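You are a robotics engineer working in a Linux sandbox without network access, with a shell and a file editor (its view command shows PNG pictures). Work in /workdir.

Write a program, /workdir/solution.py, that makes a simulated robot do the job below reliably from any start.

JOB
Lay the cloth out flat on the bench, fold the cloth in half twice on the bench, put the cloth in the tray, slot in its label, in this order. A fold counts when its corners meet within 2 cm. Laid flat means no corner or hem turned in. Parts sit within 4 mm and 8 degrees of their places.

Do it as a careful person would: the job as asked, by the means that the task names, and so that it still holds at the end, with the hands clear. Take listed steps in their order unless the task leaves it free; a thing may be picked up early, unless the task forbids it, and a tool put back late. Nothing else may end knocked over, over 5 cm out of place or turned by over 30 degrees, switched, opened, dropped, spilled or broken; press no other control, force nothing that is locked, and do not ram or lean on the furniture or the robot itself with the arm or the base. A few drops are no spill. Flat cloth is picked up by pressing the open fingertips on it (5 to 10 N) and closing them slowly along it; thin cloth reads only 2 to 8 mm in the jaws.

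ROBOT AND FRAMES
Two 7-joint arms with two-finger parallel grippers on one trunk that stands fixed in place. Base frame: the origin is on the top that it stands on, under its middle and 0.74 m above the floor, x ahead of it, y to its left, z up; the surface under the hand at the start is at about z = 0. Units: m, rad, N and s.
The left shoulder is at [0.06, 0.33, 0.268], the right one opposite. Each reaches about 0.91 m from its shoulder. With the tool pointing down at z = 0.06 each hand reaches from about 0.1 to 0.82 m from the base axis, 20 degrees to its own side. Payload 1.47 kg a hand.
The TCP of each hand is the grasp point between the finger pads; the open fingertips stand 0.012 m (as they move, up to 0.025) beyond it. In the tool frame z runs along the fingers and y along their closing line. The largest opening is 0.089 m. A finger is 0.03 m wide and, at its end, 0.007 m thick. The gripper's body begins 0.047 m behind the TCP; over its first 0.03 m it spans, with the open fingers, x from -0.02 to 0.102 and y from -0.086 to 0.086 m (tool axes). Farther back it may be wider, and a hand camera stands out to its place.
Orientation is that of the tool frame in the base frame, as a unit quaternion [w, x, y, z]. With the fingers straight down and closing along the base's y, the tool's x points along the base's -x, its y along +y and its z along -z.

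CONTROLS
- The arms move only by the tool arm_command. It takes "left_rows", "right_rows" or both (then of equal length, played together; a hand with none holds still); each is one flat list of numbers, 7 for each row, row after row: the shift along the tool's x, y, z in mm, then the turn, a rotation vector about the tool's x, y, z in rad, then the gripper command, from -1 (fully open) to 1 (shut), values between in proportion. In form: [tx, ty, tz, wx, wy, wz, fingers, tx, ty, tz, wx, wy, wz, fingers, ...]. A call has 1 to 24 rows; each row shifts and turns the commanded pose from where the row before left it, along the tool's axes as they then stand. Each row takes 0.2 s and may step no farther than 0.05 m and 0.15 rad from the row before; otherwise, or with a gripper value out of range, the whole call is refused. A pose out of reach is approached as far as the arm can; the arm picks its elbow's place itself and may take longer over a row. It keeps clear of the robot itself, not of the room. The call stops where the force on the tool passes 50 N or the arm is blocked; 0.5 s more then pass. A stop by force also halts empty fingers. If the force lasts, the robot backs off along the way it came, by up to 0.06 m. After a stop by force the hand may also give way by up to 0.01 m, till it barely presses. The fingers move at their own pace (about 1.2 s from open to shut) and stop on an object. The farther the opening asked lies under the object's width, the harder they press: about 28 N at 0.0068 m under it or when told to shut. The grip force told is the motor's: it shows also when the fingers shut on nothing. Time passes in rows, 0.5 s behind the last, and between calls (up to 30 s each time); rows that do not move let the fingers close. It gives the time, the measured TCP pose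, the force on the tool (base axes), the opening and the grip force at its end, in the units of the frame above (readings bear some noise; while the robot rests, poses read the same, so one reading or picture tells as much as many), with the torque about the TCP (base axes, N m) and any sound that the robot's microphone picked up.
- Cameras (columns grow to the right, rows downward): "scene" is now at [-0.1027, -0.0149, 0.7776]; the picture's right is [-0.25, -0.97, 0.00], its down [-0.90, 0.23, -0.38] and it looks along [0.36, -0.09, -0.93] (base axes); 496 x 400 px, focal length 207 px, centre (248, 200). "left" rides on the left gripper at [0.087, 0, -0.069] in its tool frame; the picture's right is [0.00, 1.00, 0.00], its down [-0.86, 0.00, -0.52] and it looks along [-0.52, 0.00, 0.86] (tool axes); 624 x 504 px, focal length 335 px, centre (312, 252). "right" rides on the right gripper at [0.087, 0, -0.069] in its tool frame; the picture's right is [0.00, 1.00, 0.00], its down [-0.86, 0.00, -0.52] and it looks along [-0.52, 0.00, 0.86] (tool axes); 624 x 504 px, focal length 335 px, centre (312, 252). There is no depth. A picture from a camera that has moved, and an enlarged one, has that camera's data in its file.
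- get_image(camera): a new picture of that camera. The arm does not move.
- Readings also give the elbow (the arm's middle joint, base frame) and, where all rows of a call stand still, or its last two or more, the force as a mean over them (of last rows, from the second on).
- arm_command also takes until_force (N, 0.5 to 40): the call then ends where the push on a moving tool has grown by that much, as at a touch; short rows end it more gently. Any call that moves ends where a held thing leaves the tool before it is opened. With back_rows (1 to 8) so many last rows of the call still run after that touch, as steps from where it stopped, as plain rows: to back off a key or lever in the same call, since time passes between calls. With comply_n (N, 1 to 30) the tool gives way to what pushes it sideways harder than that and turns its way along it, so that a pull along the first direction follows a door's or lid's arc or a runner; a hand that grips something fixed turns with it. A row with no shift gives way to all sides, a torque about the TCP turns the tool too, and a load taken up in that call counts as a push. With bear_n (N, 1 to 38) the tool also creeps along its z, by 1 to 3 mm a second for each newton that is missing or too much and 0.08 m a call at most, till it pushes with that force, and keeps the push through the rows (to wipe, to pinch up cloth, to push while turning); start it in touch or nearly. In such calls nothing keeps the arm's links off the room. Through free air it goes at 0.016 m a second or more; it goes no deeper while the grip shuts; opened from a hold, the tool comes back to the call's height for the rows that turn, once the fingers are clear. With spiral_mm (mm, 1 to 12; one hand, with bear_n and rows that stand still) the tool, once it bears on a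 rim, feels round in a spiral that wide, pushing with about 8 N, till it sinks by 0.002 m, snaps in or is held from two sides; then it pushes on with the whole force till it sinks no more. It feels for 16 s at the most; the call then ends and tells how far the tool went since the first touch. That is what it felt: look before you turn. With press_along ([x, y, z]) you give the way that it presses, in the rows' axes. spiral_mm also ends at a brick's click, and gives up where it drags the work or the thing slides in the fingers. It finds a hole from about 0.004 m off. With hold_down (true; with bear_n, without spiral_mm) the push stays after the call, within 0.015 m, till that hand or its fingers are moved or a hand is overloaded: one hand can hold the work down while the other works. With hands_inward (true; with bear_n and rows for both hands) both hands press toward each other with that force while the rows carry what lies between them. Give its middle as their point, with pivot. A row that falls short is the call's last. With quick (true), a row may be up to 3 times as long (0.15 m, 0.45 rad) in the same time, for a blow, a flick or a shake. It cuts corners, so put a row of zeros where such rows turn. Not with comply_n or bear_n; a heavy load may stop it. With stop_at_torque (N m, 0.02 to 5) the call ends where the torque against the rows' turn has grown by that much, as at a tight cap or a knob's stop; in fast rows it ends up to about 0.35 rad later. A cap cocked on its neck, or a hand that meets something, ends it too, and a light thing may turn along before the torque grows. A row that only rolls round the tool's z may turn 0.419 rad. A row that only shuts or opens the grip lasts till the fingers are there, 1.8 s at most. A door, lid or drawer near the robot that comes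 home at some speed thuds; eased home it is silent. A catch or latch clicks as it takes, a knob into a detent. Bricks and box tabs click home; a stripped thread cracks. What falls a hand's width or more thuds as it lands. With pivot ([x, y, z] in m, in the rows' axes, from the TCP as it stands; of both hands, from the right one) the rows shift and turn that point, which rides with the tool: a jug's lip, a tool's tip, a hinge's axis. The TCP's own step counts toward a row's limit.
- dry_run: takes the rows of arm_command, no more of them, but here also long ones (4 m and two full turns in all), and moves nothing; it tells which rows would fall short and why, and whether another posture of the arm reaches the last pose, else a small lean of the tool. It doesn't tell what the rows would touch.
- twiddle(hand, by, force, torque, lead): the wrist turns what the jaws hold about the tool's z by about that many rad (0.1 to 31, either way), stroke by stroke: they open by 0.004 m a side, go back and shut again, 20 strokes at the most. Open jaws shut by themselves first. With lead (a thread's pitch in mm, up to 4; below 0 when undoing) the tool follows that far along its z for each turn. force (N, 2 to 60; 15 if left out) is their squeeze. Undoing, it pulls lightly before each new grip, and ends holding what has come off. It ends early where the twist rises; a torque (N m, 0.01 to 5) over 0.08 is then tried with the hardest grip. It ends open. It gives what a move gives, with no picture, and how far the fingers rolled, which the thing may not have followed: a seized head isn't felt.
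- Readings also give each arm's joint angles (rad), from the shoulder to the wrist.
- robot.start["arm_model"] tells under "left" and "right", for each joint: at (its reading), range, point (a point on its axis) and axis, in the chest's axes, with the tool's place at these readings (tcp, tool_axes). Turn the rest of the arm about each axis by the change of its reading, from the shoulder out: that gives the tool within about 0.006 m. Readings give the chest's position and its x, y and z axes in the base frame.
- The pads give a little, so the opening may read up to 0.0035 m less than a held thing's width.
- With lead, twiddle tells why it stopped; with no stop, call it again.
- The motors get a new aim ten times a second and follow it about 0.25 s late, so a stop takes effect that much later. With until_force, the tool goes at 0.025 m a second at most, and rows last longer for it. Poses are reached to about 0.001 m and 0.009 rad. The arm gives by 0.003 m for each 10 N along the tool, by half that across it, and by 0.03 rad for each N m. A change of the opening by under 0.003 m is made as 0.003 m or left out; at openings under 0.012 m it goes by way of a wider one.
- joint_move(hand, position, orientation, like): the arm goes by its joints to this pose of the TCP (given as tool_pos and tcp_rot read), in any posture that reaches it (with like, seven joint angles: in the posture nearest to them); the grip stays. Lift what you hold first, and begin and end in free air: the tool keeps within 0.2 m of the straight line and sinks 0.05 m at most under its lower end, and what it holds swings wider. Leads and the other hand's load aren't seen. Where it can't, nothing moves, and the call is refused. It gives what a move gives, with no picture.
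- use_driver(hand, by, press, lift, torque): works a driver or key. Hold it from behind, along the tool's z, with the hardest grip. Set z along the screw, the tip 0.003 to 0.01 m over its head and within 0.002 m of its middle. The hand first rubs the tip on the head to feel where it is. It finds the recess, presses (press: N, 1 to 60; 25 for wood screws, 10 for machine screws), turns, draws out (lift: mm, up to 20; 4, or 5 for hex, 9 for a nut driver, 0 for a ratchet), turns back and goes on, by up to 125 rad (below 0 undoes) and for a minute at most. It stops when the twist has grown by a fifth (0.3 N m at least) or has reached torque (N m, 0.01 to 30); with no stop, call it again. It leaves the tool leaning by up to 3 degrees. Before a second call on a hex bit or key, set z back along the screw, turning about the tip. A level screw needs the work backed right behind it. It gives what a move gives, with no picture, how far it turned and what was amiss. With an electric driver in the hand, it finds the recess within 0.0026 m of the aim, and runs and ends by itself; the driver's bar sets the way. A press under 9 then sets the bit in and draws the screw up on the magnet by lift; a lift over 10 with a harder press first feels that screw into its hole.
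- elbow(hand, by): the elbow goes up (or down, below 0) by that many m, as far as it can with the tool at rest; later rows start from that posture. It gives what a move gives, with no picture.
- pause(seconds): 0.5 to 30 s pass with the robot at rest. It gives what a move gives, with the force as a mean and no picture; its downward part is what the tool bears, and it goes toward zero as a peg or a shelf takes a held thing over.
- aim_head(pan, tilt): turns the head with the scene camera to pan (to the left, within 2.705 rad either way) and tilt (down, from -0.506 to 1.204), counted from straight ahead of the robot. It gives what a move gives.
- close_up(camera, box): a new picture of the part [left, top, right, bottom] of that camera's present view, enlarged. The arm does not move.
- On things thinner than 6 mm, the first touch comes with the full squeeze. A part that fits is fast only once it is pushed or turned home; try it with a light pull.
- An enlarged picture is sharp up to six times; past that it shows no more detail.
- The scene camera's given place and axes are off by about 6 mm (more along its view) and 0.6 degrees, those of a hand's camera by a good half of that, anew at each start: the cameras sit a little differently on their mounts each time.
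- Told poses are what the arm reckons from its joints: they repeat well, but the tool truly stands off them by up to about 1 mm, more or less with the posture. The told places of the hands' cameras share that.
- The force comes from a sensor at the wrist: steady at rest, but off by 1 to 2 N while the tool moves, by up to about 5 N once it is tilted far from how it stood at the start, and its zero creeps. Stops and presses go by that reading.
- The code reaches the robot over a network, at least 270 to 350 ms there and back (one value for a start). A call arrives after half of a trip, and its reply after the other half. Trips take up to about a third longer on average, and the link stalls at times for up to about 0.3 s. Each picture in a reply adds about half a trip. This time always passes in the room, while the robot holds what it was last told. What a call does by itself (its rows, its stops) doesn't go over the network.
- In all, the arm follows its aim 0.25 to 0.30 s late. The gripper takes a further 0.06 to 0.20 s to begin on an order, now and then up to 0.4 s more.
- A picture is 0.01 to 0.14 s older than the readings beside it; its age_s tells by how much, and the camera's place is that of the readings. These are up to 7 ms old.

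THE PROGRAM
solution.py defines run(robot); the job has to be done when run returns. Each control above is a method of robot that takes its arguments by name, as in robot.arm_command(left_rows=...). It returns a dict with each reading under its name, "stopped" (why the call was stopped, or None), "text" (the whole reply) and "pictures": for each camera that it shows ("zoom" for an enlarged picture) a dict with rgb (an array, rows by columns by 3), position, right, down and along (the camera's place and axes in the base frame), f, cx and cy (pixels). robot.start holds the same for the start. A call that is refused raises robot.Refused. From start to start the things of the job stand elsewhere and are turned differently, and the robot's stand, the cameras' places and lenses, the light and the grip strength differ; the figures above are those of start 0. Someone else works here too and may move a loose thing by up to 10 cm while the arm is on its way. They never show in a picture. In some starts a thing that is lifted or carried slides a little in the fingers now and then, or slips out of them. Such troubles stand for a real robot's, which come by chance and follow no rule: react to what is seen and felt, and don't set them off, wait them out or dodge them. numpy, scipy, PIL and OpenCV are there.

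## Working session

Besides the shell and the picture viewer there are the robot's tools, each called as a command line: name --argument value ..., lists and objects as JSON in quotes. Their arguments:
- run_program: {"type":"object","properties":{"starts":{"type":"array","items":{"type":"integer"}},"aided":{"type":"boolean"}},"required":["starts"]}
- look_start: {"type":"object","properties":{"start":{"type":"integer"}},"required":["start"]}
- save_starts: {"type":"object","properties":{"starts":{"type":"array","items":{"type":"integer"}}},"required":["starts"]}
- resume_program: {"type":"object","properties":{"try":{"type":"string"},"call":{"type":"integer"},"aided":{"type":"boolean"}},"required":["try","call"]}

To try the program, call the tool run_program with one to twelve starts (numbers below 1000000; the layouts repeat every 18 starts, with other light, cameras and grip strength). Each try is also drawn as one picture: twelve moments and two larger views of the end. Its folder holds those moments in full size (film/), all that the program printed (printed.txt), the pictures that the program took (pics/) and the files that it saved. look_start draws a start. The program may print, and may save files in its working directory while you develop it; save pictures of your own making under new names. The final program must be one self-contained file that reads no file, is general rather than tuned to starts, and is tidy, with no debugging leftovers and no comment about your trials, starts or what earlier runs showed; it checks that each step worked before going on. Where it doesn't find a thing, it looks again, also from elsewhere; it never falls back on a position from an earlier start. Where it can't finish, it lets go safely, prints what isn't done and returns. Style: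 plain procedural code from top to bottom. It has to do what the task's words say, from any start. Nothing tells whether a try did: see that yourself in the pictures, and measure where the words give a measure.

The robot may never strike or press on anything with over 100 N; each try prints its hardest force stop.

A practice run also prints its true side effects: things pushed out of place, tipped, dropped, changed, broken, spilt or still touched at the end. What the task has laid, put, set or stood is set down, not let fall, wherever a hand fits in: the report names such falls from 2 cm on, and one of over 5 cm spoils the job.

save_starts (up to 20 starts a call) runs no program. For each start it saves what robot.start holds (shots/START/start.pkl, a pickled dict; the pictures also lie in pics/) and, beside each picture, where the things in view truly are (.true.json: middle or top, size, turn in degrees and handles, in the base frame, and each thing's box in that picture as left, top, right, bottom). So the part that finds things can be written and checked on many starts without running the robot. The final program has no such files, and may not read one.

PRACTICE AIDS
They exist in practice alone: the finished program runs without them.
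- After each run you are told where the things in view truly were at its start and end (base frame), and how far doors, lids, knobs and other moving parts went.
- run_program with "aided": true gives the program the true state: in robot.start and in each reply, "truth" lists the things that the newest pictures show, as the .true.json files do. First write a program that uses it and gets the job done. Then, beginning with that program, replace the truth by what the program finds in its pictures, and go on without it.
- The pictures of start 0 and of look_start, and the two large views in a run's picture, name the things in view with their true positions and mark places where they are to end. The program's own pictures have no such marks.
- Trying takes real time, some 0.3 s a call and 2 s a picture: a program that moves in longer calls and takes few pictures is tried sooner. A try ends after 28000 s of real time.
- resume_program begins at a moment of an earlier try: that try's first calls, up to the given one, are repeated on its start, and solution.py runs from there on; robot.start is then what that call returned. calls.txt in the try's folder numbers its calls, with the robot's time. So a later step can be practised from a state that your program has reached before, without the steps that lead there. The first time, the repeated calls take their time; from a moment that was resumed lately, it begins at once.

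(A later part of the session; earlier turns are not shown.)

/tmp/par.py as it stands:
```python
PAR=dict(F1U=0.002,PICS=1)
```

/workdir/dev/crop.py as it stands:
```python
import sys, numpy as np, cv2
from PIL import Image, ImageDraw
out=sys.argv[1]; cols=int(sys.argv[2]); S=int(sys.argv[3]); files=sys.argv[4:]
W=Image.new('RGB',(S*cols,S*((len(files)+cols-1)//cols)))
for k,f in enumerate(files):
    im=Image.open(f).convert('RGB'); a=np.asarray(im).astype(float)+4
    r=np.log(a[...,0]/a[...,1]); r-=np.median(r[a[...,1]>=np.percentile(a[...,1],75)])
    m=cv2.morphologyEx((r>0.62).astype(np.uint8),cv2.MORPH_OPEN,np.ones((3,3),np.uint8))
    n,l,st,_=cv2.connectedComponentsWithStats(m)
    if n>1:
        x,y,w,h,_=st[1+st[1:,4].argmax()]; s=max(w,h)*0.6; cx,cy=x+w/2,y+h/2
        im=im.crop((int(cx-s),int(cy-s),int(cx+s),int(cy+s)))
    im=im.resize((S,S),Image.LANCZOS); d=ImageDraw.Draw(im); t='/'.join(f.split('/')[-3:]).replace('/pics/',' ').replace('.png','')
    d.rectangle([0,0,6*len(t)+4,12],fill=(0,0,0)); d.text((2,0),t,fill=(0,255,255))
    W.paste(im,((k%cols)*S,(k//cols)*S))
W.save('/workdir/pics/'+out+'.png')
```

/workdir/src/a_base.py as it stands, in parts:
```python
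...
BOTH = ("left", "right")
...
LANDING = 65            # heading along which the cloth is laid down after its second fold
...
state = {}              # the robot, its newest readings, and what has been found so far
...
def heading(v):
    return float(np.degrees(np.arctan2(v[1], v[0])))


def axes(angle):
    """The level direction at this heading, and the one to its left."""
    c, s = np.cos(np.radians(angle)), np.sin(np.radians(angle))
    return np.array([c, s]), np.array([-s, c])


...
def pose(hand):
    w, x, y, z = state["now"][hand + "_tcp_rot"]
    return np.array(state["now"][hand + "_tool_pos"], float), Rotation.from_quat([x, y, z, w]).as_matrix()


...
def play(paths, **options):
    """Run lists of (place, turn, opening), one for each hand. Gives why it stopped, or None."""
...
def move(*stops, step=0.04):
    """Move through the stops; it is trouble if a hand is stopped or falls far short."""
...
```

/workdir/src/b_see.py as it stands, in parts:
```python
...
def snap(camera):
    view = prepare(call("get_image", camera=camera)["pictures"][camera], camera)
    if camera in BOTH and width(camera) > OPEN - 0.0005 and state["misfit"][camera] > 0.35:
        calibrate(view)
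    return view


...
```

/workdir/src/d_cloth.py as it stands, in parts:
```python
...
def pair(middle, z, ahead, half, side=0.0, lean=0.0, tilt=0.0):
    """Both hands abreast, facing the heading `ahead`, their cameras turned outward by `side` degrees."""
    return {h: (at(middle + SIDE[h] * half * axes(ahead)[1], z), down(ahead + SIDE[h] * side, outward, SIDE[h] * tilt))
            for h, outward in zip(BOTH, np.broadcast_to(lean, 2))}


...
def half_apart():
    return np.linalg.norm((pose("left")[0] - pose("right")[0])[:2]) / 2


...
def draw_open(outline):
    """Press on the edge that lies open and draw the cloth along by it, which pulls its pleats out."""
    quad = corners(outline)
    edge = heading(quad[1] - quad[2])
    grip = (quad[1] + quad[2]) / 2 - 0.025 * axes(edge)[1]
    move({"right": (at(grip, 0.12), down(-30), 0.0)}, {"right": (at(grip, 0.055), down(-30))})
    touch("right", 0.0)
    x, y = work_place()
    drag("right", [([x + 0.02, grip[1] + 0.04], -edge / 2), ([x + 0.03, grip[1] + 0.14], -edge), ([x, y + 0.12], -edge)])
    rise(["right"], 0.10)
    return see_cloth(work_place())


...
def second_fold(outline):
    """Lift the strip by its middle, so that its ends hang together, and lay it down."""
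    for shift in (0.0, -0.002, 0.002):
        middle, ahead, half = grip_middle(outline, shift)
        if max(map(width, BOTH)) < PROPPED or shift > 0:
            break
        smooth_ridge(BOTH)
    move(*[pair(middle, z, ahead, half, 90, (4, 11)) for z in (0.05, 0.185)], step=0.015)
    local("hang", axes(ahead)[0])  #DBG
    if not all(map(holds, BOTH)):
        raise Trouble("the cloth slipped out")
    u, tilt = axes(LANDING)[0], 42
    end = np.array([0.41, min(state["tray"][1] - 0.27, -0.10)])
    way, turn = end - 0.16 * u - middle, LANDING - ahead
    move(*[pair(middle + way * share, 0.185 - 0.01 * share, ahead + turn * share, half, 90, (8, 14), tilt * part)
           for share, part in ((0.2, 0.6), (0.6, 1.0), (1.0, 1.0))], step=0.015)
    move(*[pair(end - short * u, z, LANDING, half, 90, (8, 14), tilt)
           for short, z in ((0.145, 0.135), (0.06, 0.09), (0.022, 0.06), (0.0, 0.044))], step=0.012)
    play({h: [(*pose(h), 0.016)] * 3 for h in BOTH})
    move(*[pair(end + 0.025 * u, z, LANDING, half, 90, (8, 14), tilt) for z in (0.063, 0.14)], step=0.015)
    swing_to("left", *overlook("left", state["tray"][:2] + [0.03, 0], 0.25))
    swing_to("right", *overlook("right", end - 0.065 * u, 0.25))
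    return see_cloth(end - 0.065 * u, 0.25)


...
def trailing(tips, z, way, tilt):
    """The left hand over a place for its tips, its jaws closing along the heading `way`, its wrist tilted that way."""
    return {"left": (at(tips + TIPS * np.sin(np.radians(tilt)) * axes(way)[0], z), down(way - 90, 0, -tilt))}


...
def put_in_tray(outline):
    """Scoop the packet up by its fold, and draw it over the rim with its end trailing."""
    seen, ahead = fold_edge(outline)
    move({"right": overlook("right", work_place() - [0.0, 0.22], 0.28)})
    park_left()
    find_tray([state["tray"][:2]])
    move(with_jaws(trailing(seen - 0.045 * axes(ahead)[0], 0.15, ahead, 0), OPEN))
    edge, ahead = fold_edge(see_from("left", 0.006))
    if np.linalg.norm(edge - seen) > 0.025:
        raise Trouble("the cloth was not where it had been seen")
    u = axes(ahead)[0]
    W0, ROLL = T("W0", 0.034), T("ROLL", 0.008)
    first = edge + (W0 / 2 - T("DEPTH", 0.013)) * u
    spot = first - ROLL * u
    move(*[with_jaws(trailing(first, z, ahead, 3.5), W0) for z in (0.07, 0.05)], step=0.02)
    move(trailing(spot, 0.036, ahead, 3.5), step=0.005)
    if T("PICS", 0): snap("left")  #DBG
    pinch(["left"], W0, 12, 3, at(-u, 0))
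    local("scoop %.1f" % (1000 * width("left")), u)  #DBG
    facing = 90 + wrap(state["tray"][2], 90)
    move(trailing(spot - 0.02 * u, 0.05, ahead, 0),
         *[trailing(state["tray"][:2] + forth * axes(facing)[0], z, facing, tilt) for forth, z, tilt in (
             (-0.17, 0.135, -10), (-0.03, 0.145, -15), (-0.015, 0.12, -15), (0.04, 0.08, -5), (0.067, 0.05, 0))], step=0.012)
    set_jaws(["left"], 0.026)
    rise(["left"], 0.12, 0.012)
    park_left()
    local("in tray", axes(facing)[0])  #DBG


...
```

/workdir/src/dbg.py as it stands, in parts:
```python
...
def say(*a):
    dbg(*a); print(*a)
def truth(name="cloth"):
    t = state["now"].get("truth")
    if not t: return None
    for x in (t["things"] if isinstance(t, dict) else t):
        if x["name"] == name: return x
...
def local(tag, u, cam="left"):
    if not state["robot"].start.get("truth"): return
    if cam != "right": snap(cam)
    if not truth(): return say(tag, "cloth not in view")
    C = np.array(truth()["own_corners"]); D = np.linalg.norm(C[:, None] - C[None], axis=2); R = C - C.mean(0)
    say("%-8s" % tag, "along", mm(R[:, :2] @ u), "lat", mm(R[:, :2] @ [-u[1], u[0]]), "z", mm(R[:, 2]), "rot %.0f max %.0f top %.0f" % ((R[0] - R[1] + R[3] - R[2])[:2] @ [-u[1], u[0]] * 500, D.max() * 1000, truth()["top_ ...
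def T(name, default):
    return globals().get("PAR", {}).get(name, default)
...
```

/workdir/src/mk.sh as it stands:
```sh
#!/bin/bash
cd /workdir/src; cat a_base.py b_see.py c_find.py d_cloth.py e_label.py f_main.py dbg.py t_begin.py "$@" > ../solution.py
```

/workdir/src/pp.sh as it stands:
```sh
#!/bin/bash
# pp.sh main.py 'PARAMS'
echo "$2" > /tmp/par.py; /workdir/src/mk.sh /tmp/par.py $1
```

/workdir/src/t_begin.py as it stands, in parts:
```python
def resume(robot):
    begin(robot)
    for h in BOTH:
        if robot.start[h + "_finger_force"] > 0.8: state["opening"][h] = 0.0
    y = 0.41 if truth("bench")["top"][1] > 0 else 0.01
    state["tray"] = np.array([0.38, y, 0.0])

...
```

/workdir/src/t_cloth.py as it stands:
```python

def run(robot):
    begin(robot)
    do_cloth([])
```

run_program --starts '[43,46,101,102]' --aided true

```text
start 43: the program ran to its end; ended at 191 s after 88 calls; force stops 0; side effects: none; picture: runs/180_start43/film.png
truly, at the start (base frame, m): cloth middle [0.292, -0.7, 0.006], its own corners [[0.433, -0.796, 0.003], [0.425, -0.588, 0.005], [0.137, -0.628, 0.001], [0.157, -0.765, 0.001]], 59% lying open; bench top [0.225, -0.22, 0.0], turned 90.0 degrees; tray top [0.38, 0.01, 0.014], turned 90.0 degrees; label card middle [0.55, -0.03, 0.035], turned 90.0 degrees; tray middle [0.38, 0.01, 0.037], turned 90.0 degrees; fabric project board middle [0.42, 0.01, 0.012], turned 90.0 degrees
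truly, at the end (base frame, m): cloth middle [0.383, 0.021, 0.018], its own corners [[0.306, -0.051, 0.015], [0.318, -0.047, 0.018], [0.318, -0.06, 0.018], [0.32, -0.051, 0.016]], 26% lying open; bench top [0.225, -0.22, 0.0], turned 90.0 degrees; tray top [0.38, 0.01, 0.014], turned 90.0 degrees; label card middle [0.55, -0.03, 0.035], turned 90.0 degrees; tray middle [0.38, 0.01, 0.037], turned 90.0 degrees; fabric project board middle [0.42, 0.01, 0.012], turned 90.0 degrees
strip      top-bottom (ahead, left): right [8, -10] left [-2, -2] len [295, 287] top 13
ridge [[3, 3]]
hang     along [8, -6, -6, 5] lat [7, 1, -4, -3] z [4, 4, -14, 5] rot 3 max 25 top 179
packet   along [7, -2, -11, 6] lat [10, -5, -3, -3] z [-1, 1, 0, -1] rot 8 max 22 top 17
scoop 3.2 along [7, 0, -12, 5] lat [9, -5, -2, -3] z [-1, 2, 1, -1] rot 6 max 21 top 39
in tray  along [1, 5, -8, 1] lat [9, -3, -2, -5] z [-2, 1, 1, -1] rot 5 max 15 top 37

start 46: the program ran to its end; ended at 192 s after 86 calls; force stops 0; side effects: none; picture: runs/180_start46/film.png
truly, at the start (base frame, m): cloth middle [0.184, -0.716, 0.006], its own corners [[0.318, -0.822, 0.003], [0.325, -0.614, 0.005], [0.035, -0.633, 0.001], [0.044, -0.772, 0.001]], 60% lying open; bench top [0.225, -0.22, 0.0], turned 90.0 degrees; tray top [0.38, 0.01, 0.014], turned 90.0 degrees; label card middle [0.55, -0.03, 0.035], turned 90.0 degrees; tray middle [0.38, 0.01, 0.037], turned 90.0 degrees; fabric project board middle [0.42, 0.01, 0.012], turned 90.0 degrees
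truly, at the end (base frame, m): cloth middle [0.379, 0.01, 0.017], its own corners [[0.305, -0.055, 0.015], [0.308, -0.055, 0.018], [0.31, -0.076, 0.015], [0.312, -0.053, 0.016]], 27% lying open; bench top [0.225, -0.22, 0.0], turned 90.0 degrees; tray top [0.38, 0.01, 0.014], turned 90.0 degrees; label card middle [0.55, -0.03, 0.035], turned 90.0 degrees; tray middle [0.38, 0.01, 0.037], turned 90.0 degrees; fabric project board middle [0.42, 0.01, 0.012], turned 90.0 degrees
strip      top-bottom (ahead, left): right [8, -7] left [-2, -1] len [294, 288] top 13
ridge [[3, 3]]
hang     along [4, -4, -1, 2] lat [1, 0, 5, -7] z [1, 2, -5, 3] rot -6 max 15 top 179
packet   along [8, -2, -13, 8] lat [5, -4, 0, -2] z [-1, 2, -1, 0] rot 3 max 21 top 18
scoop 2.1 along [7, -1, -14, 7] lat [5, -2, 1, -3] z [-1, 2, -1, 0] rot 2 max 22 top 19
in tray  along [5, 5, -16, 7] lat [4, 1, -1, -3] z [-1, 2, -1, 0] rot 0 max 23 top 39

start 101: the program ran to its end; ended at 198 s after 89 calls; force stops 0; side effects: none; picture: runs/180_start101/film.png
truly, at the start (base frame, m): cloth middle [0.179, -0.651, 0.006], its own corners [[0.299, -0.772, 0.003], [0.332, -0.567, 0.005], [0.042, -0.549, 0.001], [0.033, -0.686, 0.001]], 60% lying open; bench top [0.225, -0.22, 0.0], turned 90.0 degrees; tray top [0.38, 0.01, 0.014], turned 90.0 degrees; label card middle [0.55, -0.03, 0.035], turned 90.0 degrees; tray middle [0.38, 0.01, 0.037], turned 90.0 degrees; fabric project board middle [0.42, 0.01, 0.012], turned 90.0 degrees
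truly, at the end (base frame, m): cloth middle [0.379, 0.007, 0.017], its own corners [[0.297, -0.056, 0.015], [0.308, -0.058, 0.018], [0.32, -0.086, 0.017], [0.312, -0.057, 0.015]], 28% lying open; bench top [0.225, -0.22, 0.0], turned 90.0 degrees; tray top [0.38, 0.01, 0.014], turned 90.0 degrees; label card middle [0.55, -0.03, 0.035], turned 90.0 degrees; tray middle [0.38, 0.01, 0.037], turned 90.0 degrees; fabric project board middle [0.42, 0.01, 0.012], turned 90.0 degrees
strip      top-bottom (ahead, left): right [11, -8] left [-1, -3] len [294, 289] top 13
ridge [[4, 4]]
hang     along [5, -5, -4, 3] lat [10, 0, -9, -1] z [3, 3, -14, 8] rot 9 max 28 top 179
packet   along [11, -2, -17, 9] lat [12, -3, -8, -2] z [-1, 0, 1, 0] rot 10 max 35 top 16
scoop 2.1 along [10, 0, -18, 8] lat [12, -3, -7, -2] z [-1, 1, 1, -1] rot 10 max 35 top 18
in tray  along [8, 6, -22, 7] lat [12, 1, -11, -3] z [-1, 2, 1, -1] rot 9 max 38 top 42

start 102: the program ran to its end; ended at 234 s after 106 calls; force stops 0; side effects: none; picture: runs/180_start102/film.png
truly, at the start (base frame, m): cloth middle [0.183, -0.711, 0.006], its own corners [[0.309, -0.827, 0.003], [0.332, -0.62, 0.005], [0.041, -0.617, 0.001], [0.04, -0.755, 0.001]], 60% lying open; bench top [0.225, -0.22, 0.0], turned 90.0 degrees; tray top [0.38, 0.01, 0.014], turned 90.0 degrees; label card middle [0.55, -0.03, 0.035], turned 90.0 degrees; tray middle [0.38, 0.01, 0.037], turned 90.0 degrees; fabric project board middle [0.42, 0.01, 0.012], turned 90.0 degrees
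truly, at the end (base frame, m): cloth middle [0.381, 0.019, 0.017], its own corners [[0.307, -0.056, 0.015], [0.308, -0.042, 0.017], [0.309, -0.055, 0.018], [0.318, -0.053, 0.016]], 26% lying open; bench top [0.225, -0.22, 0.0], turned 90.0 degrees; tray top [0.38, 0.01, 0.014], turned 90.0 degrees; label card middle [0.55, -0.03, 0.035], turned 90.0 degrees; tray middle [0.38, 0.01, 0.037], turned 90.0 degrees; fabric project board middle [0.42, 0.01, 0.012], turned 90.0 degrees
strip      top-bottom (ahead, left): right [9, -8] left [-2, -2] len [293, 287] top 13
ridge [[8, 3], [8, 3], [8, 3]]
ridge [[4, 3]]
hang     along [5, -5, -4, 3] lat [3, 0, 5, -7] z [1, 2, -6, 3] rot -5 max 17 top 179
packet   along [4, 0, -6, 3] lat [4, -1, 5, -8] z [-1, 1, 0, 0] rot -4 max 15 top 19
scoop 6.1 along [3, 1, -7, 2] lat [4, -1, 4, -8] z [-1, 1, 0, 0] rot -4 max 15 top 22
in tray  along [-5, 9, -4, -1] lat [3, 3, 1, -8] z [-2, 1, 1, -1] rot -4 max 15 top 41
```

```bash
cd /workdir/runs; for d in $(ls -d 1[2-6]* | tail -90); do s=$(grep -hE "top-bottom" $d/log.txt 2>/dev/null | tail -1 | sed 's/.*right/R/'); if [ -n "$s" ]; then echo "$d $s | $(grep -hE '^(packet|hang)' $d/printed.txt | head -2 | cut -c1-75 | tr '\n' '|')"; fi; done | cut -c1-230; grep -h "middle = middle - (short" */solution.py | sort | uniq -c
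```

```text
147_start44 R [5, -7] left [-6, -2] len [293, 288] top 14 | hang     along [6, -6, -5, 5] lat [2, -3, 6, -4] z [1, 0, -4, 2] rot -3 max|
148_start42 R [4, -4] left [-9, -5] len [292, 293] top 14 | hang     along [2, 0, -4, 1] lat [6, -16, 5, 6] z [2, 2, -5, 2] rot 11 max |
149_start45 R [9, -3] left [-6, -4] len [290, 291] top 14 | hang     along [3, -2, -2, 2] lat [1, -3, 6, -5] z [1, 2, -4, 2] rot -4 max|
150_start40 R [2, 3] left [-9, -13] len [282, 298] top 14 | hang     along [10, -4, -6, 0] lat [1, -7, 4, 3] z [3, 4, -5, -1] rot 3 max|
151_start41 R [6, -9] left [-6, -2] len [295, 288] top 14 | hang     along [2, -2, -2, 1] lat [1, -5, 5, -2] z [1, 2, -4, 2] rot -1 max|
164_start43 R [4, -6] left [-4, -3] len [291, 288] top 14 | hang     along [8, -8, -8, 7] lat [-1, -2, 6, -3] z [2, 2, -8, 2] rot -4 ma|packet   along [9, -2, -11, 5] lat [6, -3, -1, -2] z [-1, 1, 1, -1] rot 5 m|
164_start46 R [4, -7] left [-7, -3] len [293, 290] top 14 | hang     along [6, -5, -3, 2] lat [2, -11, 5, 3] z [2, 2, -5, 2] rot 6 max |packet   along [3, -3, -3, 3] lat [3, -9, 2, 4] z [-1, 2, 1, -1] rot 7 max |
164_start47 R [3, -4] left [-5, -3] len [291, 290] top 14 | hang     along [8, -5, -5, 2] lat [3, -10, 4, 4] z [3, 1, -6, 1] rot 6 max |packet   along [5, 0, -7, 2] lat [4, -8, 1, 3] z [-1, 2, -1, -1] rot 7 max |
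164_start48 R [3, -3] left [-6, -4] len [292, 293] top 13 | hang     along [9, -4, -5, 0] lat [0, -4, 5, 0] z [4, 1, -5, 0] rot -0 max |
164_start49 R [5, -8] left [-5, -9] len [289, 290] top 13 | hang     along [6, -18, 7, 5] lat [-6, 1, 11, -7] z [-5, 9, 2, -5] rot -12 |packet   along [1, 6, -4, -4] lat [0, -2, 8, -6] z [-1, 2, 0, -1] rot -7 ma|
164_start57 R [2, -3] left [-6, -3] len [291, 291] top 13 | hang     along [2, -2, -2, 1] lat [-3, 0, 7, -4] z [1, 3, -4, 1] rot -6 max|
     32         middle = middle - (short + 0.005) * u - 0.004 * v
```

```bash
cd /workdir; ls runs/180_start101/pics | tr '\n' ' '; cat runs/180_start101/log.txt | cut -c1-220
```

```text
000_left.json 000_left.png 000_right.json 000_right.png 000_scene.json 000_scene.png 002_left.json 002_left.png 006_right.json 006_right.png 016_right.json 016_right.png 020_left.json 020_left.png 021_right.json 021_right.png 033_left.json 033_left.png 034_right.json 034_right.png 036_left.json 036_left.png 037_right.json 037_right.png 040_left.json 040_left.png 041_right.json 041_right.png 051_right.json 051_right.png 060_right.json 060_right.png 064_left.json 064_left.png 065_right.json 065_right.png 078_left.json 078_left.png 088_right.json 088_right.png 093_left.json 093_left.png 095_left.json 095_left.png 099_left.json 099_left.png 106_left.json 106_left.png 113_left.json 113_left.png 114_left.json 114_left.png [0] find scene 2 0.91 [  0.3724   0.0014 179.4493]
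[5] calibrate left [-0.9 -0.9  7.6 -0.6  2.3  1.7] 0.32
[5] find left 2 0.98 [0.3766 0.0101 0.198 ]
[12] calibrate right [-1.1  2.4  4.3 -2.3 -2.1  6.1] 0.97
[12] seen [[302, -772], [332, -568], [45, -552], [36, -692]] [206, 288, 140, 277] 0.0484
[12]   TRUE not flat open 0.60 top 0.030 [[299, -772, 3], [332, -567, 5], [42, -549, 1], [33, -686, 1]] sides [208, 291, 137, 280] max 340
[12] not flat [206, 288, 140, 277] 0.0484
[31] calibrate right [-1.2  2.4  4.2 -1.4 -1.3  5.6] 0.33
[31] seen [[524, -467], [539, -187], [243, -175], [250, -452]] [280, 296, 277, 275] 0.0796
[31]   TRUE flat open 0.96 top 0.009 [[524, -466, 3], [540, -187, 5], [240, -173, 1], [249, -451, 1]] sides [279, 300, 278, 275] max 408
[37] far corners [525, -467] [538, -186] hands [521, -443, 91] [533, -210, 90] true [[524, -466, 3], [540, -187, 5], [240, -173, 1], [249, -451, 1]]
[46] uneven [-0.03  0.06]
[58]    lifted apart 230.0 pull 3.3 3.0 w 2.1 2.4 z 313 315
[63] far corners [437, -457] [353, -187] hands [338, -473, 105] [269, -252, 107] true [[346, -473, 68], [274, -246, 70], [364, -185, 2], [437, -454, 1]]
[66] far corners [439, -456] [362, -184] hands [362, -458, 78] [293, -236, 80] true [[370, -460, 41], [298, -231, 43], [364, -185, 2], [437, -454, 1]]
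[69] far corners [439, -455] [365, -181] hands [402, -444, 51] [338, -221, 51] true [[411, -443, 14], [343, -215, 14], [366, -182, 2], [436, -454, 1]]
[72]    over apart 232.1 pull 6.1 5.8 w 2.1 2.4 z 36 36
[85] seen [[449, -459], [370, -178], [225, -212], [307, -505]] [292, 149, 304, 150] 0.0416
[101] seen [[552, -327], [555, -180], [262, -176], [253, -323]] [147, 293, 147, 299] 0.0412
[101] strip      top-bottom (ahead, left): right [11, -8] left [-1, -3] len [294, 289] top 13
[119] uneven [ 0.53 -0.63]
[120] uneven [ 0.35 -0.86]
[122] uneven [ 0.38 -0.22]
[124] uneven [ 0.41 -0.04]
[132] ridge [[4, 4]]
[136] short left [ 0.406  -0.1981  0.185 ] [-0.0012  0.0011 -0.0099]
[136] hang     along [5, -5, -4, 3] lat [10, 0, -9, -1] z [3, 3, -14, 8] rot 9 max 28 top 179
[158] seen [[421, -425], [483, -284], [344, -220], [287, -369]] [154, 153, 160, 146] 0.0220
[158] packet   along [11, -2, -17, 9] lat [12, -3, -8, -2] z [-1, 0, 1, 0] rot 10 max 35 top 16
[158] packet [153, 160, 146, 154] 0.0220
[163] find left 2 0.99 [0.376  0.0099 0.2245]
[167] packet [152, 159, 145, 154] 0.0218
[175] uneven [1.24]
[177] uneven [0.49]
[178] uneven [0.63]
[181] scoop 2.1 along [10, 0, -18, 8] lat [12, -3, -7, -2] z [-1, 1, 1, -1] rot 10 max 35 top 18
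[191] short left [0.3757 0.0769 0.05  ] [-0.0027  0.0019 -0.0073]
[197] in tray  along [8, 6, -22, 7] lat [12, 1, -11, -3] z [-1, 2, 1, -1] rot 9 max 38 top 42
[197] in tray? [[74, -78], [71, 75], [-80, 74], [-57, -94]] [154, 151, 169, 132] 0.0219
```

```bash
cd /workdir; P=runs/180_start101/pics; python3 dev/crop.py m 3 520 $P/016_right.png $P/051_right.png $P/060_right.png $P/088_right.png $P/095_left.png $P/113_left.png
```

```text
(no output)
```

View /workdir/pics/m.png

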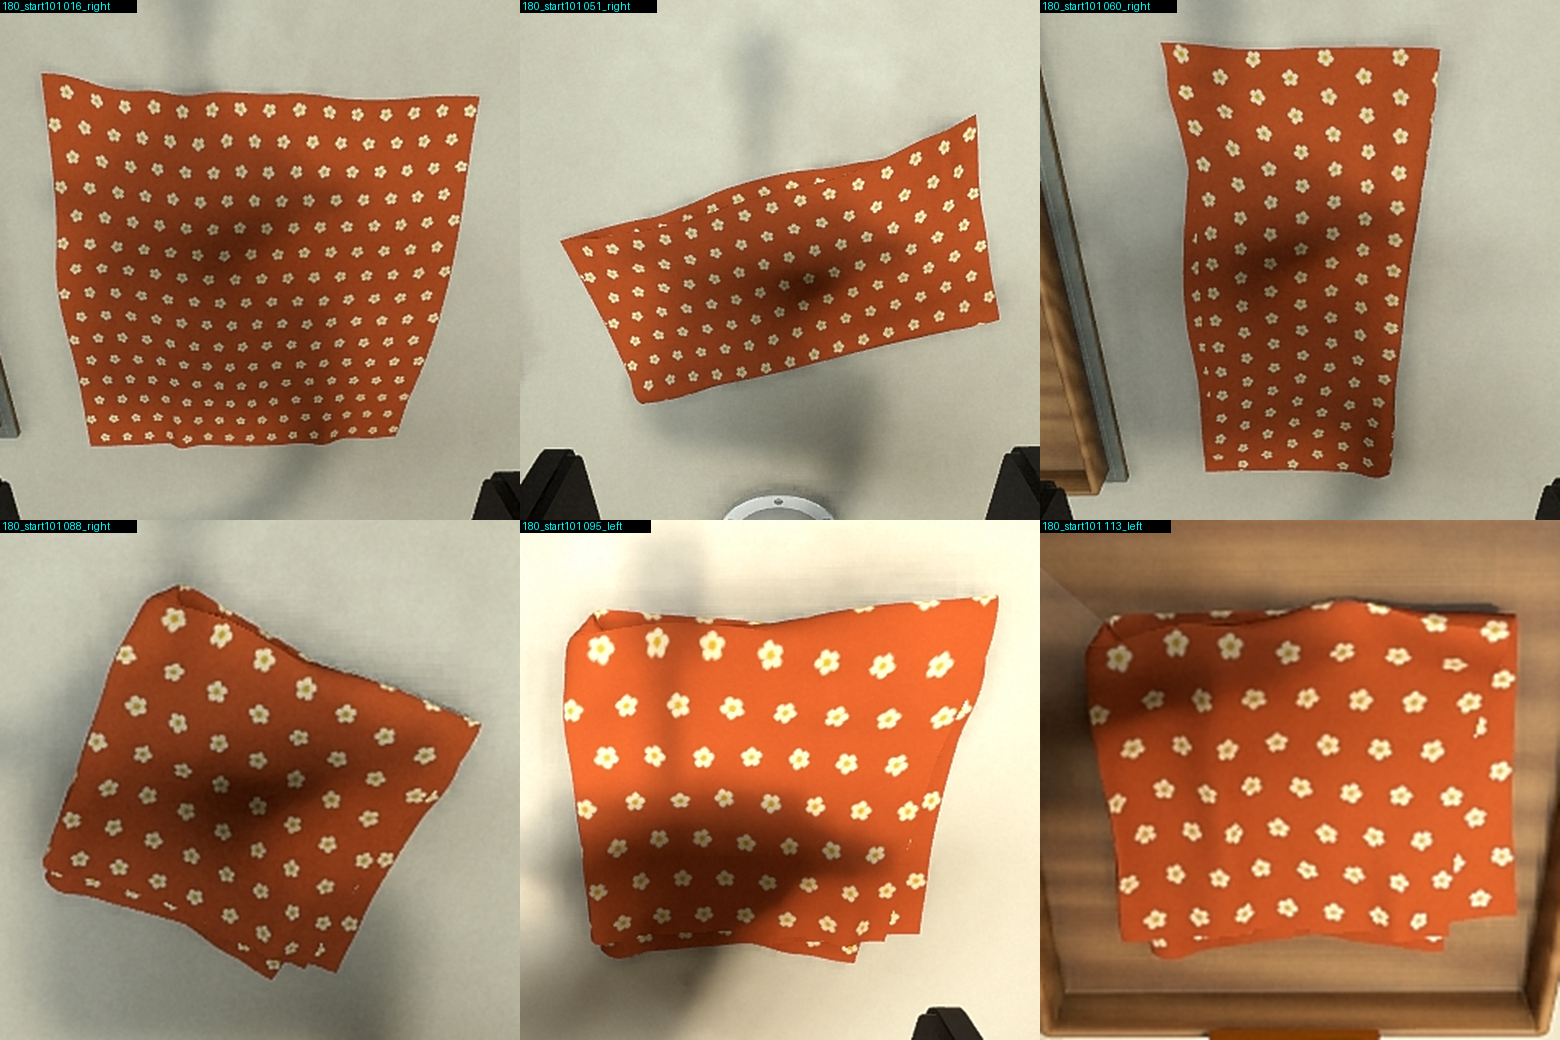

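```bash
cd /workdir/src
python3 - <<'E'
s=open('d_cloth.py').read()
s=s.replace('''    play({h: [(*pose(h), 0.016)] * 3 for h in BOTH})
''','''    local("landed", u)  #DBG
    play({h: [(*pose(h), 0.016)] * 3 for h in BOTH})
''')
s=s.replace('T("W0", 0.034), T("ROLL", 0.008)','T("W0", 0.03), T("ROLL", 0.0)').replace('T("DEPTH", 0.013)','T("DEPTH", 0.016)')
s=s.replace('''    move(trailing(spot, 0.036, ahead, 3.5), step=0.005)
''','''    if ROLL: move(trailing(spot, 0.036, ahead, 3.5), step=0.005)
''')
open('d_cloth.py','w').write(s)
E
./pp.sh t_cloth.py 'PAR=dict(F1U=0.005,F1V=-0.001)'
```

```text
(no output)
```

run_program --starts '[43,46,101,102]' --aided true

```text
start 43: the program crashed; ended at 111 s after 52 calls; force stops 0; side effects: none; picture: runs/181_start43/film.png
truly, at the start (base frame, m): cloth middle [0.292, -0.7, 0.006], its own corners [[0.433, -0.796, 0.003], [0.425, -0.588, 0.005], [0.137, -0.628, 0.001], [0.157, -0.765, 0.001]], 59% lying open; bench top [0.225, -0.22, 0.0], turned 90.0 degrees; tray top [0.38, 0.01, 0.014], turned 90.0 degrees; label card middle [0.55, -0.03, 0.035], turned 90.0 degrees; tray middle [0.38, 0.01, 0.037], turned 90.0 degrees; fabric project board middle [0.42, 0.01, 0.012], turned 90.0 degrees
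truly, at the end (base frame, m): cloth middle [0.393, -0.326, 0.001], its own corners [[0.536, -0.471, 0.003], [0.549, -0.202, 0.001], [0.254, -0.171, 0.001], [0.254, -0.453, 0.001]], 94% lying open; bench top [0.225, -0.22, 0.0], turned 90.0 degrees; tray top [0.38, 0.01, 0.014], turned 90.0 degrees; label card middle [0.55, -0.03, 0.035], turned 90.0 degrees; tray middle [0.38, 0.01, 0.037], turned 90.0 degrees; fabric project board middle [0.42, 0.01, 0.012], turned 90.0 degrees
Trying again: the left hand did not get there (out of reach).
Trying again: the left hand did not get there (out of reach).
not flat [267, 293, 279, 281] 0.0763
Traceback (most recent call last):
  File "solution.py", line 1148, in run
    do_cloth([])
    ~~~~~~~~^^^^
  File "solution.py", line 1007, in do_cloth
    outline = next_step(outline, done)
  File "solution.py", line 998, in next_step
    if T("STRICT", 1) and len(done): raise KeyError("odd shape")  #DBG
                                     ^^^^^^^^^^^^^^^^^^^^^^^^^^^
KeyError: 'odd shape'

start 46: the program ran to its end; ended at 192 s after 88 calls; force stops 0; side effects: none; picture: runs/181_start46/film.png
truly, at the start (base frame, m): cloth middle [0.184, -0.716, 0.006], its own corners [[0.318, -0.822, 0.003], [0.325, -0.614, 0.005], [0.035, -0.633, 0.001], [0.044, -0.772, 0.001]], 60% lying open; bench top [0.225, -0.22, 0.0], turned 90.0 degrees; tray top [0.38, 0.01, 0.014], turned 90.0 degrees; label card middle [0.55, -0.03, 0.035], turned 90.0 degrees; tray middle [0.38, 0.01, 0.037], turned 90.0 degrees; fabric project board middle [0.42, 0.01, 0.012], turned 90.0 degrees
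truly, at the end (base frame, m): cloth middle [0.37, 0.015, 0.018], its own corners [[0.291, -0.042, 0.015], [0.294, -0.041, 0.018], [0.282, -0.046, 0.017], [0.294, -0.042, 0.016]], 27% lying open; bench top [0.225, -0.22, 0.0], turned 90.0 degrees; tray top [0.38, 0.01, 0.014], turned 90.0 degrees; label card middle [0.55, -0.03, 0.035], turned 90.0 degrees; tray middle [0.38, 0.01, 0.037], turned 90.0 degrees; fabric project board middle [0.42, 0.01, 0.012], turned 90.0 degrees
strip      top-bottom (ahead, left): right [8, -5] left [-8, 0] len [294, 289] top 14
ridge [[4, 5]]
hang     along [6, -4, -3, 0] lat [5, -9, 3, 1] z [2, 1, -4, 2] rot 6 max 17 top 177
landed   along [6, -2, -7, 2] lat [2, -5, 6, -3] z [-1, 2, 1, -1] rot -1 max 14 top 45
packet   along [6, -2, -7, 2] lat [2, -5, 6, -3] z [-1, 2, 1, -1] rot -1 max 14 top 23
scoop 3.2 along [6, -1, -6, 1] lat [2, -5, 6, -4] z [-2, 1, 1, -2] rot -2 max 13 top 35
in tray  along [1, 2, -3, 1] lat [-1, -4, 8, -4] z [-2, 1, 1, -1] rot -5 max 13 top 37

start 101: the program ran to its end; ended at 196 s after 87 calls; force stops 0; side effects: none; picture: runs/181_start101/film.png
truly, at the start (base frame, m): cloth middle [0.179, -0.651, 0.006], its own corners [[0.299, -0.772, 0.003], [0.332, -0.567, 0.005], [0.042, -0.549, 0.001], [0.033, -0.686, 0.001]], 60% lying open; bench top [0.225, -0.22, 0.0], turned 90.0 degrees; tray top [0.38, 0.01, 0.014], turned 90.0 degrees; label card middle [0.55, -0.03, 0.035], turned 90.0 degrees; tray middle [0.38, 0.01, 0.037], turned 90.0 degrees; fabric project board middle [0.42, 0.01, 0.012], turned 90.0 degrees
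truly, at the end (base frame, m): cloth middle [0.367, 0.009, 0.019], its own corners [[0.278, -0.039, 0.015], [0.294, -0.042, 0.018], [0.281, -0.047, 0.017], [0.282, -0.04, 0.015]], 26% lying open; bench top [0.225, -0.22, 0.0], turned 90.0 degrees; tray top [0.38, 0.01, 0.014], turned 90.0 degrees; label card middle [0.55, -0.03, 0.035], turned 90.0 degrees; tray middle [0.38, 0.01, 0.037], turned 90.0 degrees; fabric project board middle [0.42, 0.01, 0.012], turned 90.0 degrees
strip      top-bottom (ahead, left): right [8, -5] left [-9, -2] len [294, 291] top 14
ridge [[4, 4]]
hang     along [4, -3, -2, 1] lat [3, -5, 4, -2] z [1, 1, -5, 3] rot 1 max 11 top 177
landed   along [6, -4, -6, 4] lat [7, -10, 1, 2] z [-1, 2, 1, -1] rot 9 max 20 top 43
packet   along [6, -3, -6, 4] lat [7, -9, 1, 2] z [-1, 2, 1, -1] rot 9 max 19 top 28
scoop 6.3 along [6, -3, -6, 3] lat [7, -10, 1, 2] z [-1, 2, 1, -1] rot 9 max 19 top 37
in tray  along [3, 0, -5, 2] lat [6, -10, 3, 2] z [-1, 2, 1, -1] rot 7 max 17 top 44

start 102: the program ran to its end; ended at 201 s after 90 calls; force stops 0; side effects: none; picture: runs/181_start102/film.png
truly, at the start (base frame, m): cloth middle [0.183, -0.711, 0.006], its own corners [[0.309, -0.827, 0.003], [0.332, -0.62, 0.005], [0.041, -0.617, 0.001], [0.04, -0.755, 0.001]], 60% lying open; bench top [0.225, -0.22, 0.0], turned 90.0 degrees; tray top [0.38, 0.01, 0.014], turned 90.0 degrees; label card middle [0.55, -0.03, 0.035], turned 90.0 degrees; tray middle [0.38, 0.01, 0.037], turned 90.0 degrees; fabric project board middle [0.42, 0.01, 0.012], turned 90.0 degrees
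truly, at the end (base frame, m): cloth middle [0.383, 0.011, 0.018], its own corners [[0.309, -0.059, 0.015], [0.318, -0.056, 0.018], [0.317, -0.07, 0.018], [0.317, -0.061, 0.015]], 27% lying open; bench top [0.225, -0.22, 0.0], turned 90.0 degrees; tray top [0.38, 0.01, 0.014], turned 90.0 degrees; label card middle [0.55, -0.03, 0.035], turned 90.0 degrees; tray middle [0.38, 0.01, 0.037], turned 90.0 degrees; fabric project board middle [0.42, 0.01, 0.012], turned 90.0 degrees
strip      top-bottom (ahead, left): right [7, -3] left [-9, -2] len [293, 292] top 14
ridge [[10, 4], [10, 4], [3, 4]]
hang     along [4, -3, -1, 1] lat [6, -11, 2, 2] z [3, 1, -5, 1] rot 8 max 18 top 177
landed   along [8, -3, -8, 4] lat [9, -9, -1, 1] z [-1, 2, 1, -1] rot 10 max 21 top 46
packet   along [6, -2, -8, 4] lat [9, -9, -2, 1] z [-1, 1, 0, -1] rot 11 max 20 top 29
scoop 4.3 along [6, -2, -8, 3] lat [9, -9, -2, 1] z [-1, 2, 1, -1] rot 10 max 20 top 30
in tray  along [2, 6, -8, 1] lat [6, -3, -2, -2] z [-2, 1, 1, -2] rot 5 max 14 top 43
```

```bash
cd /workdir; cat runs/181_start43/log.txt | cut -c1-200 | tail -22; sed -n 50,72p runs/181_start102/calls.txt; grep -n "hang\|landed\|ridge" runs/181_start102/log.txt | cut -c1-60
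```

```text
[13]   TRUE not flat open 0.59 top 0.031 [[433, -796, 3], [425, -588, 5], [137, -628, 1], [157, -765, 1]] sides [208, 291, 138, 278] max 340
[13] not flat [206, 289, 142, 277] 0.0481
[31] calibrate right [ 6.6 -2.7  0.4  0.8 -2.6  0. ] 3.81
[31] seen [[522, -468], [541, -188], [246, -170], [246, -448]] [281, 296, 278, 276] 0.0786
[31]   TRUE flat open 0.96 top 0.010 [[526, -472, 3], [546, -193, 5], [247, -174, 1], [252, -452, 1]] sides [280, 300, 278, 275] max 408
[37] far corners [523, -468] [544, -193] hands [518, -444, 90] [534, -212, 90] true [[526, -472, 3], [546, -193, 5], [247, -174, 1], [252, -452, 1]]
[45] uneven [ 0.47 -0.34]
[59] short left [ 0.4255 -0.2047  0.32  ] [ 0.1092 -0.0137 -0.2739]
[70] find left 2 0.62 [  0.3766   0.0103 360.0342]
[74] calibrate right [ 6.8 -2.5  0.4  2.8 -4.3  0.2] 1.36
[74] seen [[533, -471], [546, -195], [254, -174], [252, -452]] [276, 292, 277, 282] 0.0769
[74]   TRUE flat open 0.96 top 0.010 [[535, -471, 3], [548, -192, 1], [251, -172, 1], [252, -452, 1]] sides [279, 298, 280, 284] max 412
[79] short left [ 0.5398 -0.2184  0.09  ] [-0.003   0.0068  0.0036]
[79] far corners [535, -472] [547, -193] hands [530, -446, 90] [537, -212, 94] true [[535, -471, 3], [548, -192, 1], [251, -172, 1], [252, -452, 1]]
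[81] short left [ 0.5408 -0.2168  0.036 ] [-0.002   0.0021  0.0103]
[88] uneven [0.35 0.45]
[97] short left [ 0.4253 -0.2025  0.32  ] [ 0.1116 -0.0157 -0.2832]
[107] find left 2 0.67 [  0.3765   0.01   360.0423]
[111] calibrate right [ 7.2 -2.8  0.5  0.7 -7.6  1.4] 1.74
[111] seen [[534, -471], [547, -204], [256, -173], [254, -452]] [267, 293, 279, 281] 0.0763
[111]   TRUE not flat open 0.94 top 0.013 [[536, -471, 3], [549, -202, 1], [254, -171, 1], [254, -453, 1]] sides [269, 297, 282, 283] max 412
[111] not flat [267, 293, 279, 281] 0.0763
50 107.7 s arm_command
51 110.2 s arm_command
52 112.7 s arm_command
53 114.1 s arm_command
54 115.5 s arm_command
55 117.1 s arm_command
56 118.5 s arm_command
57 127.6 s arm_command
58 131.8 s arm_command
59 135.6 s arm_command
60 138.9 s arm_command
61 139.2 s get_image
62 144.7 s arm_command
63 150.4 s arm_command
64 150.8 s get_image
65 152.8 s arm_command
66 155.4 s arm_command
67 158.7 s joint_move
68 160.7 s joint_move
69 162.3 s arm_command
70 162.6 s get_image
71 165.7 s arm_command
72 167.2 s arm_command
25:[136] ridge [[10, 4], [10, 4], [3, 4]]
27:[139] hang     along [4, -3, -1, 1] lat [6, -11, 2, 2] z 
28:[150] landed   along [8, -3, -8, 4] lat [9, -9, -1, 1] z 
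```

```bash
cd /workdir/src
sed -i 's/(\[x + 0.02, grip\[1\] + 0.04\], -edge \/ 2), (\[x + 0.03, grip\[1\] + 0.14\], -edge), (\[x, y + 0.12\], -edge)/([x + 0.02, grip[1] + 0.04], -edge \/ 2), ([x + 0.01, grip[1] + 0.14], -edge), ([x - 0.02, y + 0.13], -edge)/' d_cloth.py; grep -n "x - 0.02" d_cloth.py
cat > t_land.py <<'E'

def run(robot):
    resume(robot)
    half = half_apart()
    mid = (pose("left")[0] + pose("right")[0])[:2] / 2
    ahead = heading(pose("left")[0] - pose("right")[0]) - 90
    u, v = axes(LANDING)
    end = np.array([0.41, min(state["tray"][1] - 0.27, -0.10)])
    def show(tag):
        snap("left")
        C = np.array(truth()["own_corners"]); D = np.linalg.norm(C[:, None] - C[None], axis=2); R = (C - C.mean(0)) * 1000
        a, l = R[:, :2] @ u, R[:, :2] @ v
        say("%-10s" % tag, "al", a.round().astype(int).tolist(), "lat", l.round().astype(int).tolist(), "z", R[:, 2].round().astype(int).tolist(),
            "| outer %.0f inner %.0f rot %.0f max %.0f" % (a[1] - a[0], a[2] - a[3], (l[0] - l[1] + l[3] - l[2]) / 2, D.max() * 1000))
    way, turn = end - 0.16 * u - mid, LANDING - ahead
    if abs(turn) > 5:
        move(*[pair(mid + way * share, 0.185 - 0.01 * share, ahead + turn * share, half, 90, (8, 14), 42 * part)
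           for share, part in ((0.2, 0.6), (0.6, 1.0), (1.0, 1.0))], step=0.015)
    for name, V in T("V", []):
        def stop(s, z, t=V.get("TILT", 42), side=0.0, yaw=0.0, wide=0.0): return pair(end - s * u + side * v, z, LANDING + yaw, half + wide, 90, (8, 14), t)
        path = V.get("PATH", ((0.16, 0.175), (0.145, 0.135), (0.06, 0.09), (0.022, 0.06), (0.0, 0.044)))
        try:
            move(stop(*path[0]), step=0.015)
            if V.get("HANG"): show(" hang")
            for k in V.get("PROBE", ()):
                move(*[stop(*p) for p in path[1:k + 1]], step=V.get("STEP", 0.012)); show("  at %d" % k); path = path[k:]
            move(*[stop(*p) for p in path[1:]], step=V.get("STEP", 0.012))
            show(name)
            move(stop(0.04, 0.09), stop(0.12, 0.15), stop(0.14, 0.18), step=0.02)
        except Trouble as t: say(name, t)
E
./pp.sh t_land.py 'PAR=dict(V=[("base",dict(HANG=1,PROBE=(1,1,1))),("base",dict(HANG=1)),("tilt15",dict(TILT=15,PATH=((0.16,0.175),(0.145,0.14),(0.06,0.095),(0.022,0.065),(0.0,0.048)))),("trail",dict(PATH=((0.20,0.175),(0.19,0.14),(0.11,0.13),(0.05,0.09),(0.02,0.06),(0.0,0.044)))),("slack",dict(PATH=((0.125,0.175),(0.12,0.135),(0.07,0.08),(0.03,0.055),(0.0,0.044)))),("fast",dict(STEP=0.035))])'
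```

```text
108:    drag("right", [([x + 0.02, grip[1] + 0.04], -edge / 2), ([x + 0.01, grip[1] + 0.14], -edge), ([x - 0.02, y + 0.13], -edge)])
```

resume_program --try "181_start102" --call 60 --aided true

```text
start 102: the program ran to its end; ended at 189 s after 28 calls; force stops 0; side effects: cover cotton is still touched; picture: runs/182_start102/film.png
truly, at the start (base frame, m): cloth middle [0.183, -0.711, 0.006], its own corners [[0.309, -0.827, 0.003], [0.332, -0.62, 0.005], [0.041, -0.617, 0.001], [0.04, -0.755, 0.001]], 60% lying open; bench top [0.225, -0.22, 0.0], turned 90.0 degrees; tray top [0.38, 0.01, 0.014], turned 90.0 degrees; label card middle [0.55, -0.03, 0.035], turned 90.0 degrees; tray middle [0.38, 0.01, 0.037], turned 90.0 degrees; fabric project board middle [0.42, 0.01, 0.012], turned 90.0 degrees
truly, at the end (base frame, m): cloth middle [0.343, -0.411, 0.112], its own corners [[0.279, -0.371, 0.041], [0.291, -0.393, 0.047], [0.28, -0.389, 0.039], [0.284, -0.375, 0.04]], 9% lying open; bench top [0.225, -0.22, 0.0], turned 90.0 degrees; tray middle [0.38, 0.01, 0.037], turned 90.0 degrees; fabric project board middle [0.42, 0.01, 0.012], turned 90.0 degrees
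 hang      al [8, -8, -7, 7] lat [8, -11, 2, 2] z [-1, 5, -3, -1] | outer -17 inner -14 rot 9 max 26
  at 1     al [10, -9, -8, 7] lat [8, -11, 2, 1] z [0, 1, 0, 0] | outer -19 inner -15 rot 8 max 27
  at 1     al [9, -8, -6, 5] lat [10, -11, 1, 1] z [-1, 1, 1, -1] | outer -17 inner -11 rot 11 max 27
  at 1     al [7, -3, -7, 3] lat [9, -9, 0, 1] z [-1, 2, 1, -1] | outer -10 inner -10 rot 10 max 21
base       al [7, -2, -8, 3] lat [9, -9, 0, 1] z [-1, 2, 1, -1] | outer -9 inner -10 rot 10 max 20
 hang      al [7, -6, -8, 7] lat [9, -11, 0, 2] z [0, 5, -3, -1] | outer -13 inner -15 rot 10 max 24
base       al [7, -2, -7, 3] lat [8, -8, 0, 0] z [-1, 2, 1, -1] | outer -9 inner -10 rot 8 max 19
tilt15 the left hand did not get there (out of reach)
trail the left hand did not get there (out of reach)
slack      al [7, -4, -7, 4] lat [9, -10, -1, 2] z [-1, 2, 1, -1] | outer -11 inner -10 rot 11 max 22
fast       al [7, -3, -6, 3] lat [8, -9, 0, 1] z [-1, 2, 1, -1] | outer -10 inner -9 rot 9 max 20
```

```bash
cd /workdir/src
./pp.sh t_land.py 'PAR=dict(V=[("t65",dict(PROBE=(3,),PATH=((0.16,0.175,42),(0.14,0.135,55),(0.06,0.10,65),(0.02,0.085,65),(0.005,0.06,48),(0.0,0.044,42)))),("t65b",dict(PROBE=(3,),PATH=((0.16,0.175,42),(0.14,0.135,55),(0.05,0.11,65),(0.0,0.10,65),(-0.005,0.06,48),(-0.005,0.044,42)))),("hi",dict(PROBE=(2,),PATH=((0.16,0.175,42),(0.14,0.135,42),(0.02,0.11,42),(0.0,0.07,42),(0.0,0.044,42)))),("dtilt",dict(PATH=((0.16,0.175,42),(0.145,0.135,42),(0.06,0.09,42,0.02),(0.022,0.06,42,0.02),(0.0,0.044,42,0.02)))),("yaw",dict(PATH=((0.16,0.175,42),(0.145,0.135,42),(0.06,0.09,42,0,15),(0.022,0.06,42,0,15),(0.0,0.044,42,0,15))))])'
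```

```text
(no output)
```

resume_program --try "181_start102" --call 60 --aided true

```text
start 102: the program ran to its end; ended at 198 s after 27 calls; force stops 0; side effects: cover cotton is still touched; picture: runs/183_start102/film.png
truly, at the start (base frame, m): cloth middle [0.183, -0.711, 0.006], its own corners [[0.309, -0.827, 0.003], [0.332, -0.62, 0.005], [0.041, -0.617, 0.001], [0.04, -0.755, 0.001]], 60% lying open; bench top [0.225, -0.22, 0.0], turned 90.0 degrees; tray top [0.38, 0.01, 0.014], turned 90.0 degrees; label card middle [0.55, -0.03, 0.035], turned 90.0 degrees; tray middle [0.38, 0.01, 0.037], turned 90.0 degrees; fabric project board middle [0.42, 0.01, 0.012], turned 90.0 degrees
truly, at the end (base frame, m): cloth middle [0.344, -0.41, 0.111], its own corners [[0.282, -0.372, 0.038], [0.292, -0.396, 0.044], [0.279, -0.393, 0.038], [0.285, -0.375, 0.038]], 8% lying open; bench top [0.225, -0.22, 0.0], turned 90.0 degrees; tray top [0.38, 0.01, 0.014], turned 90.0 degrees; tray middle [0.38, 0.01, 0.037], turned 90.0 degrees; fabric project board middle [0.42, 0.01, 0.012], turned 90.0 degrees
  at 3     al [7, -2, -6, 1] lat [10, -11, -1, 2] z [-1, 1, 0, -1] | outer -9 inner -7 rot 13 max 23
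t65        al [6, -1, -6, 1] lat [10, -11, -1, 2] z [-1, 2, 1, -1] | outer -8 inner -7 rot 12 max 23
  at 3     al [8, -3, -8, 3] lat [10, -11, -1, 3] z [0, 1, 0, 0] | outer -11 inner -10 rot 12 max 24
t65b       al [7, -2, -7, 2] lat [10, -11, -2, 3] z [-1, 2, 1, -1] | outer -9 inner -10 rot 13 max 23
  at 2     al [10, -6, -8, 4] lat [9, -11, 1, 2] z [0, 1, 0, 0] | outer -16 inner -12 rot 11 max 26
hi         al [9, -5, -7, 3] lat [10, -11, 0, 2] z [-1, 2, 1, -1] | outer -14 inner -10 rot 12 max 26
dtilt      al [9, -3, -9, 4] lat [6, -7, 1, -1] z [-1, 2, 0, -1] | outer -12 inner -13 rot 6 max 19
yaw        al [7, -4, -5, 2] lat [11, -14, 0, 2] z [-1, 2, 1, -1] | outer -11 inner -8 rot 14 max 27
```

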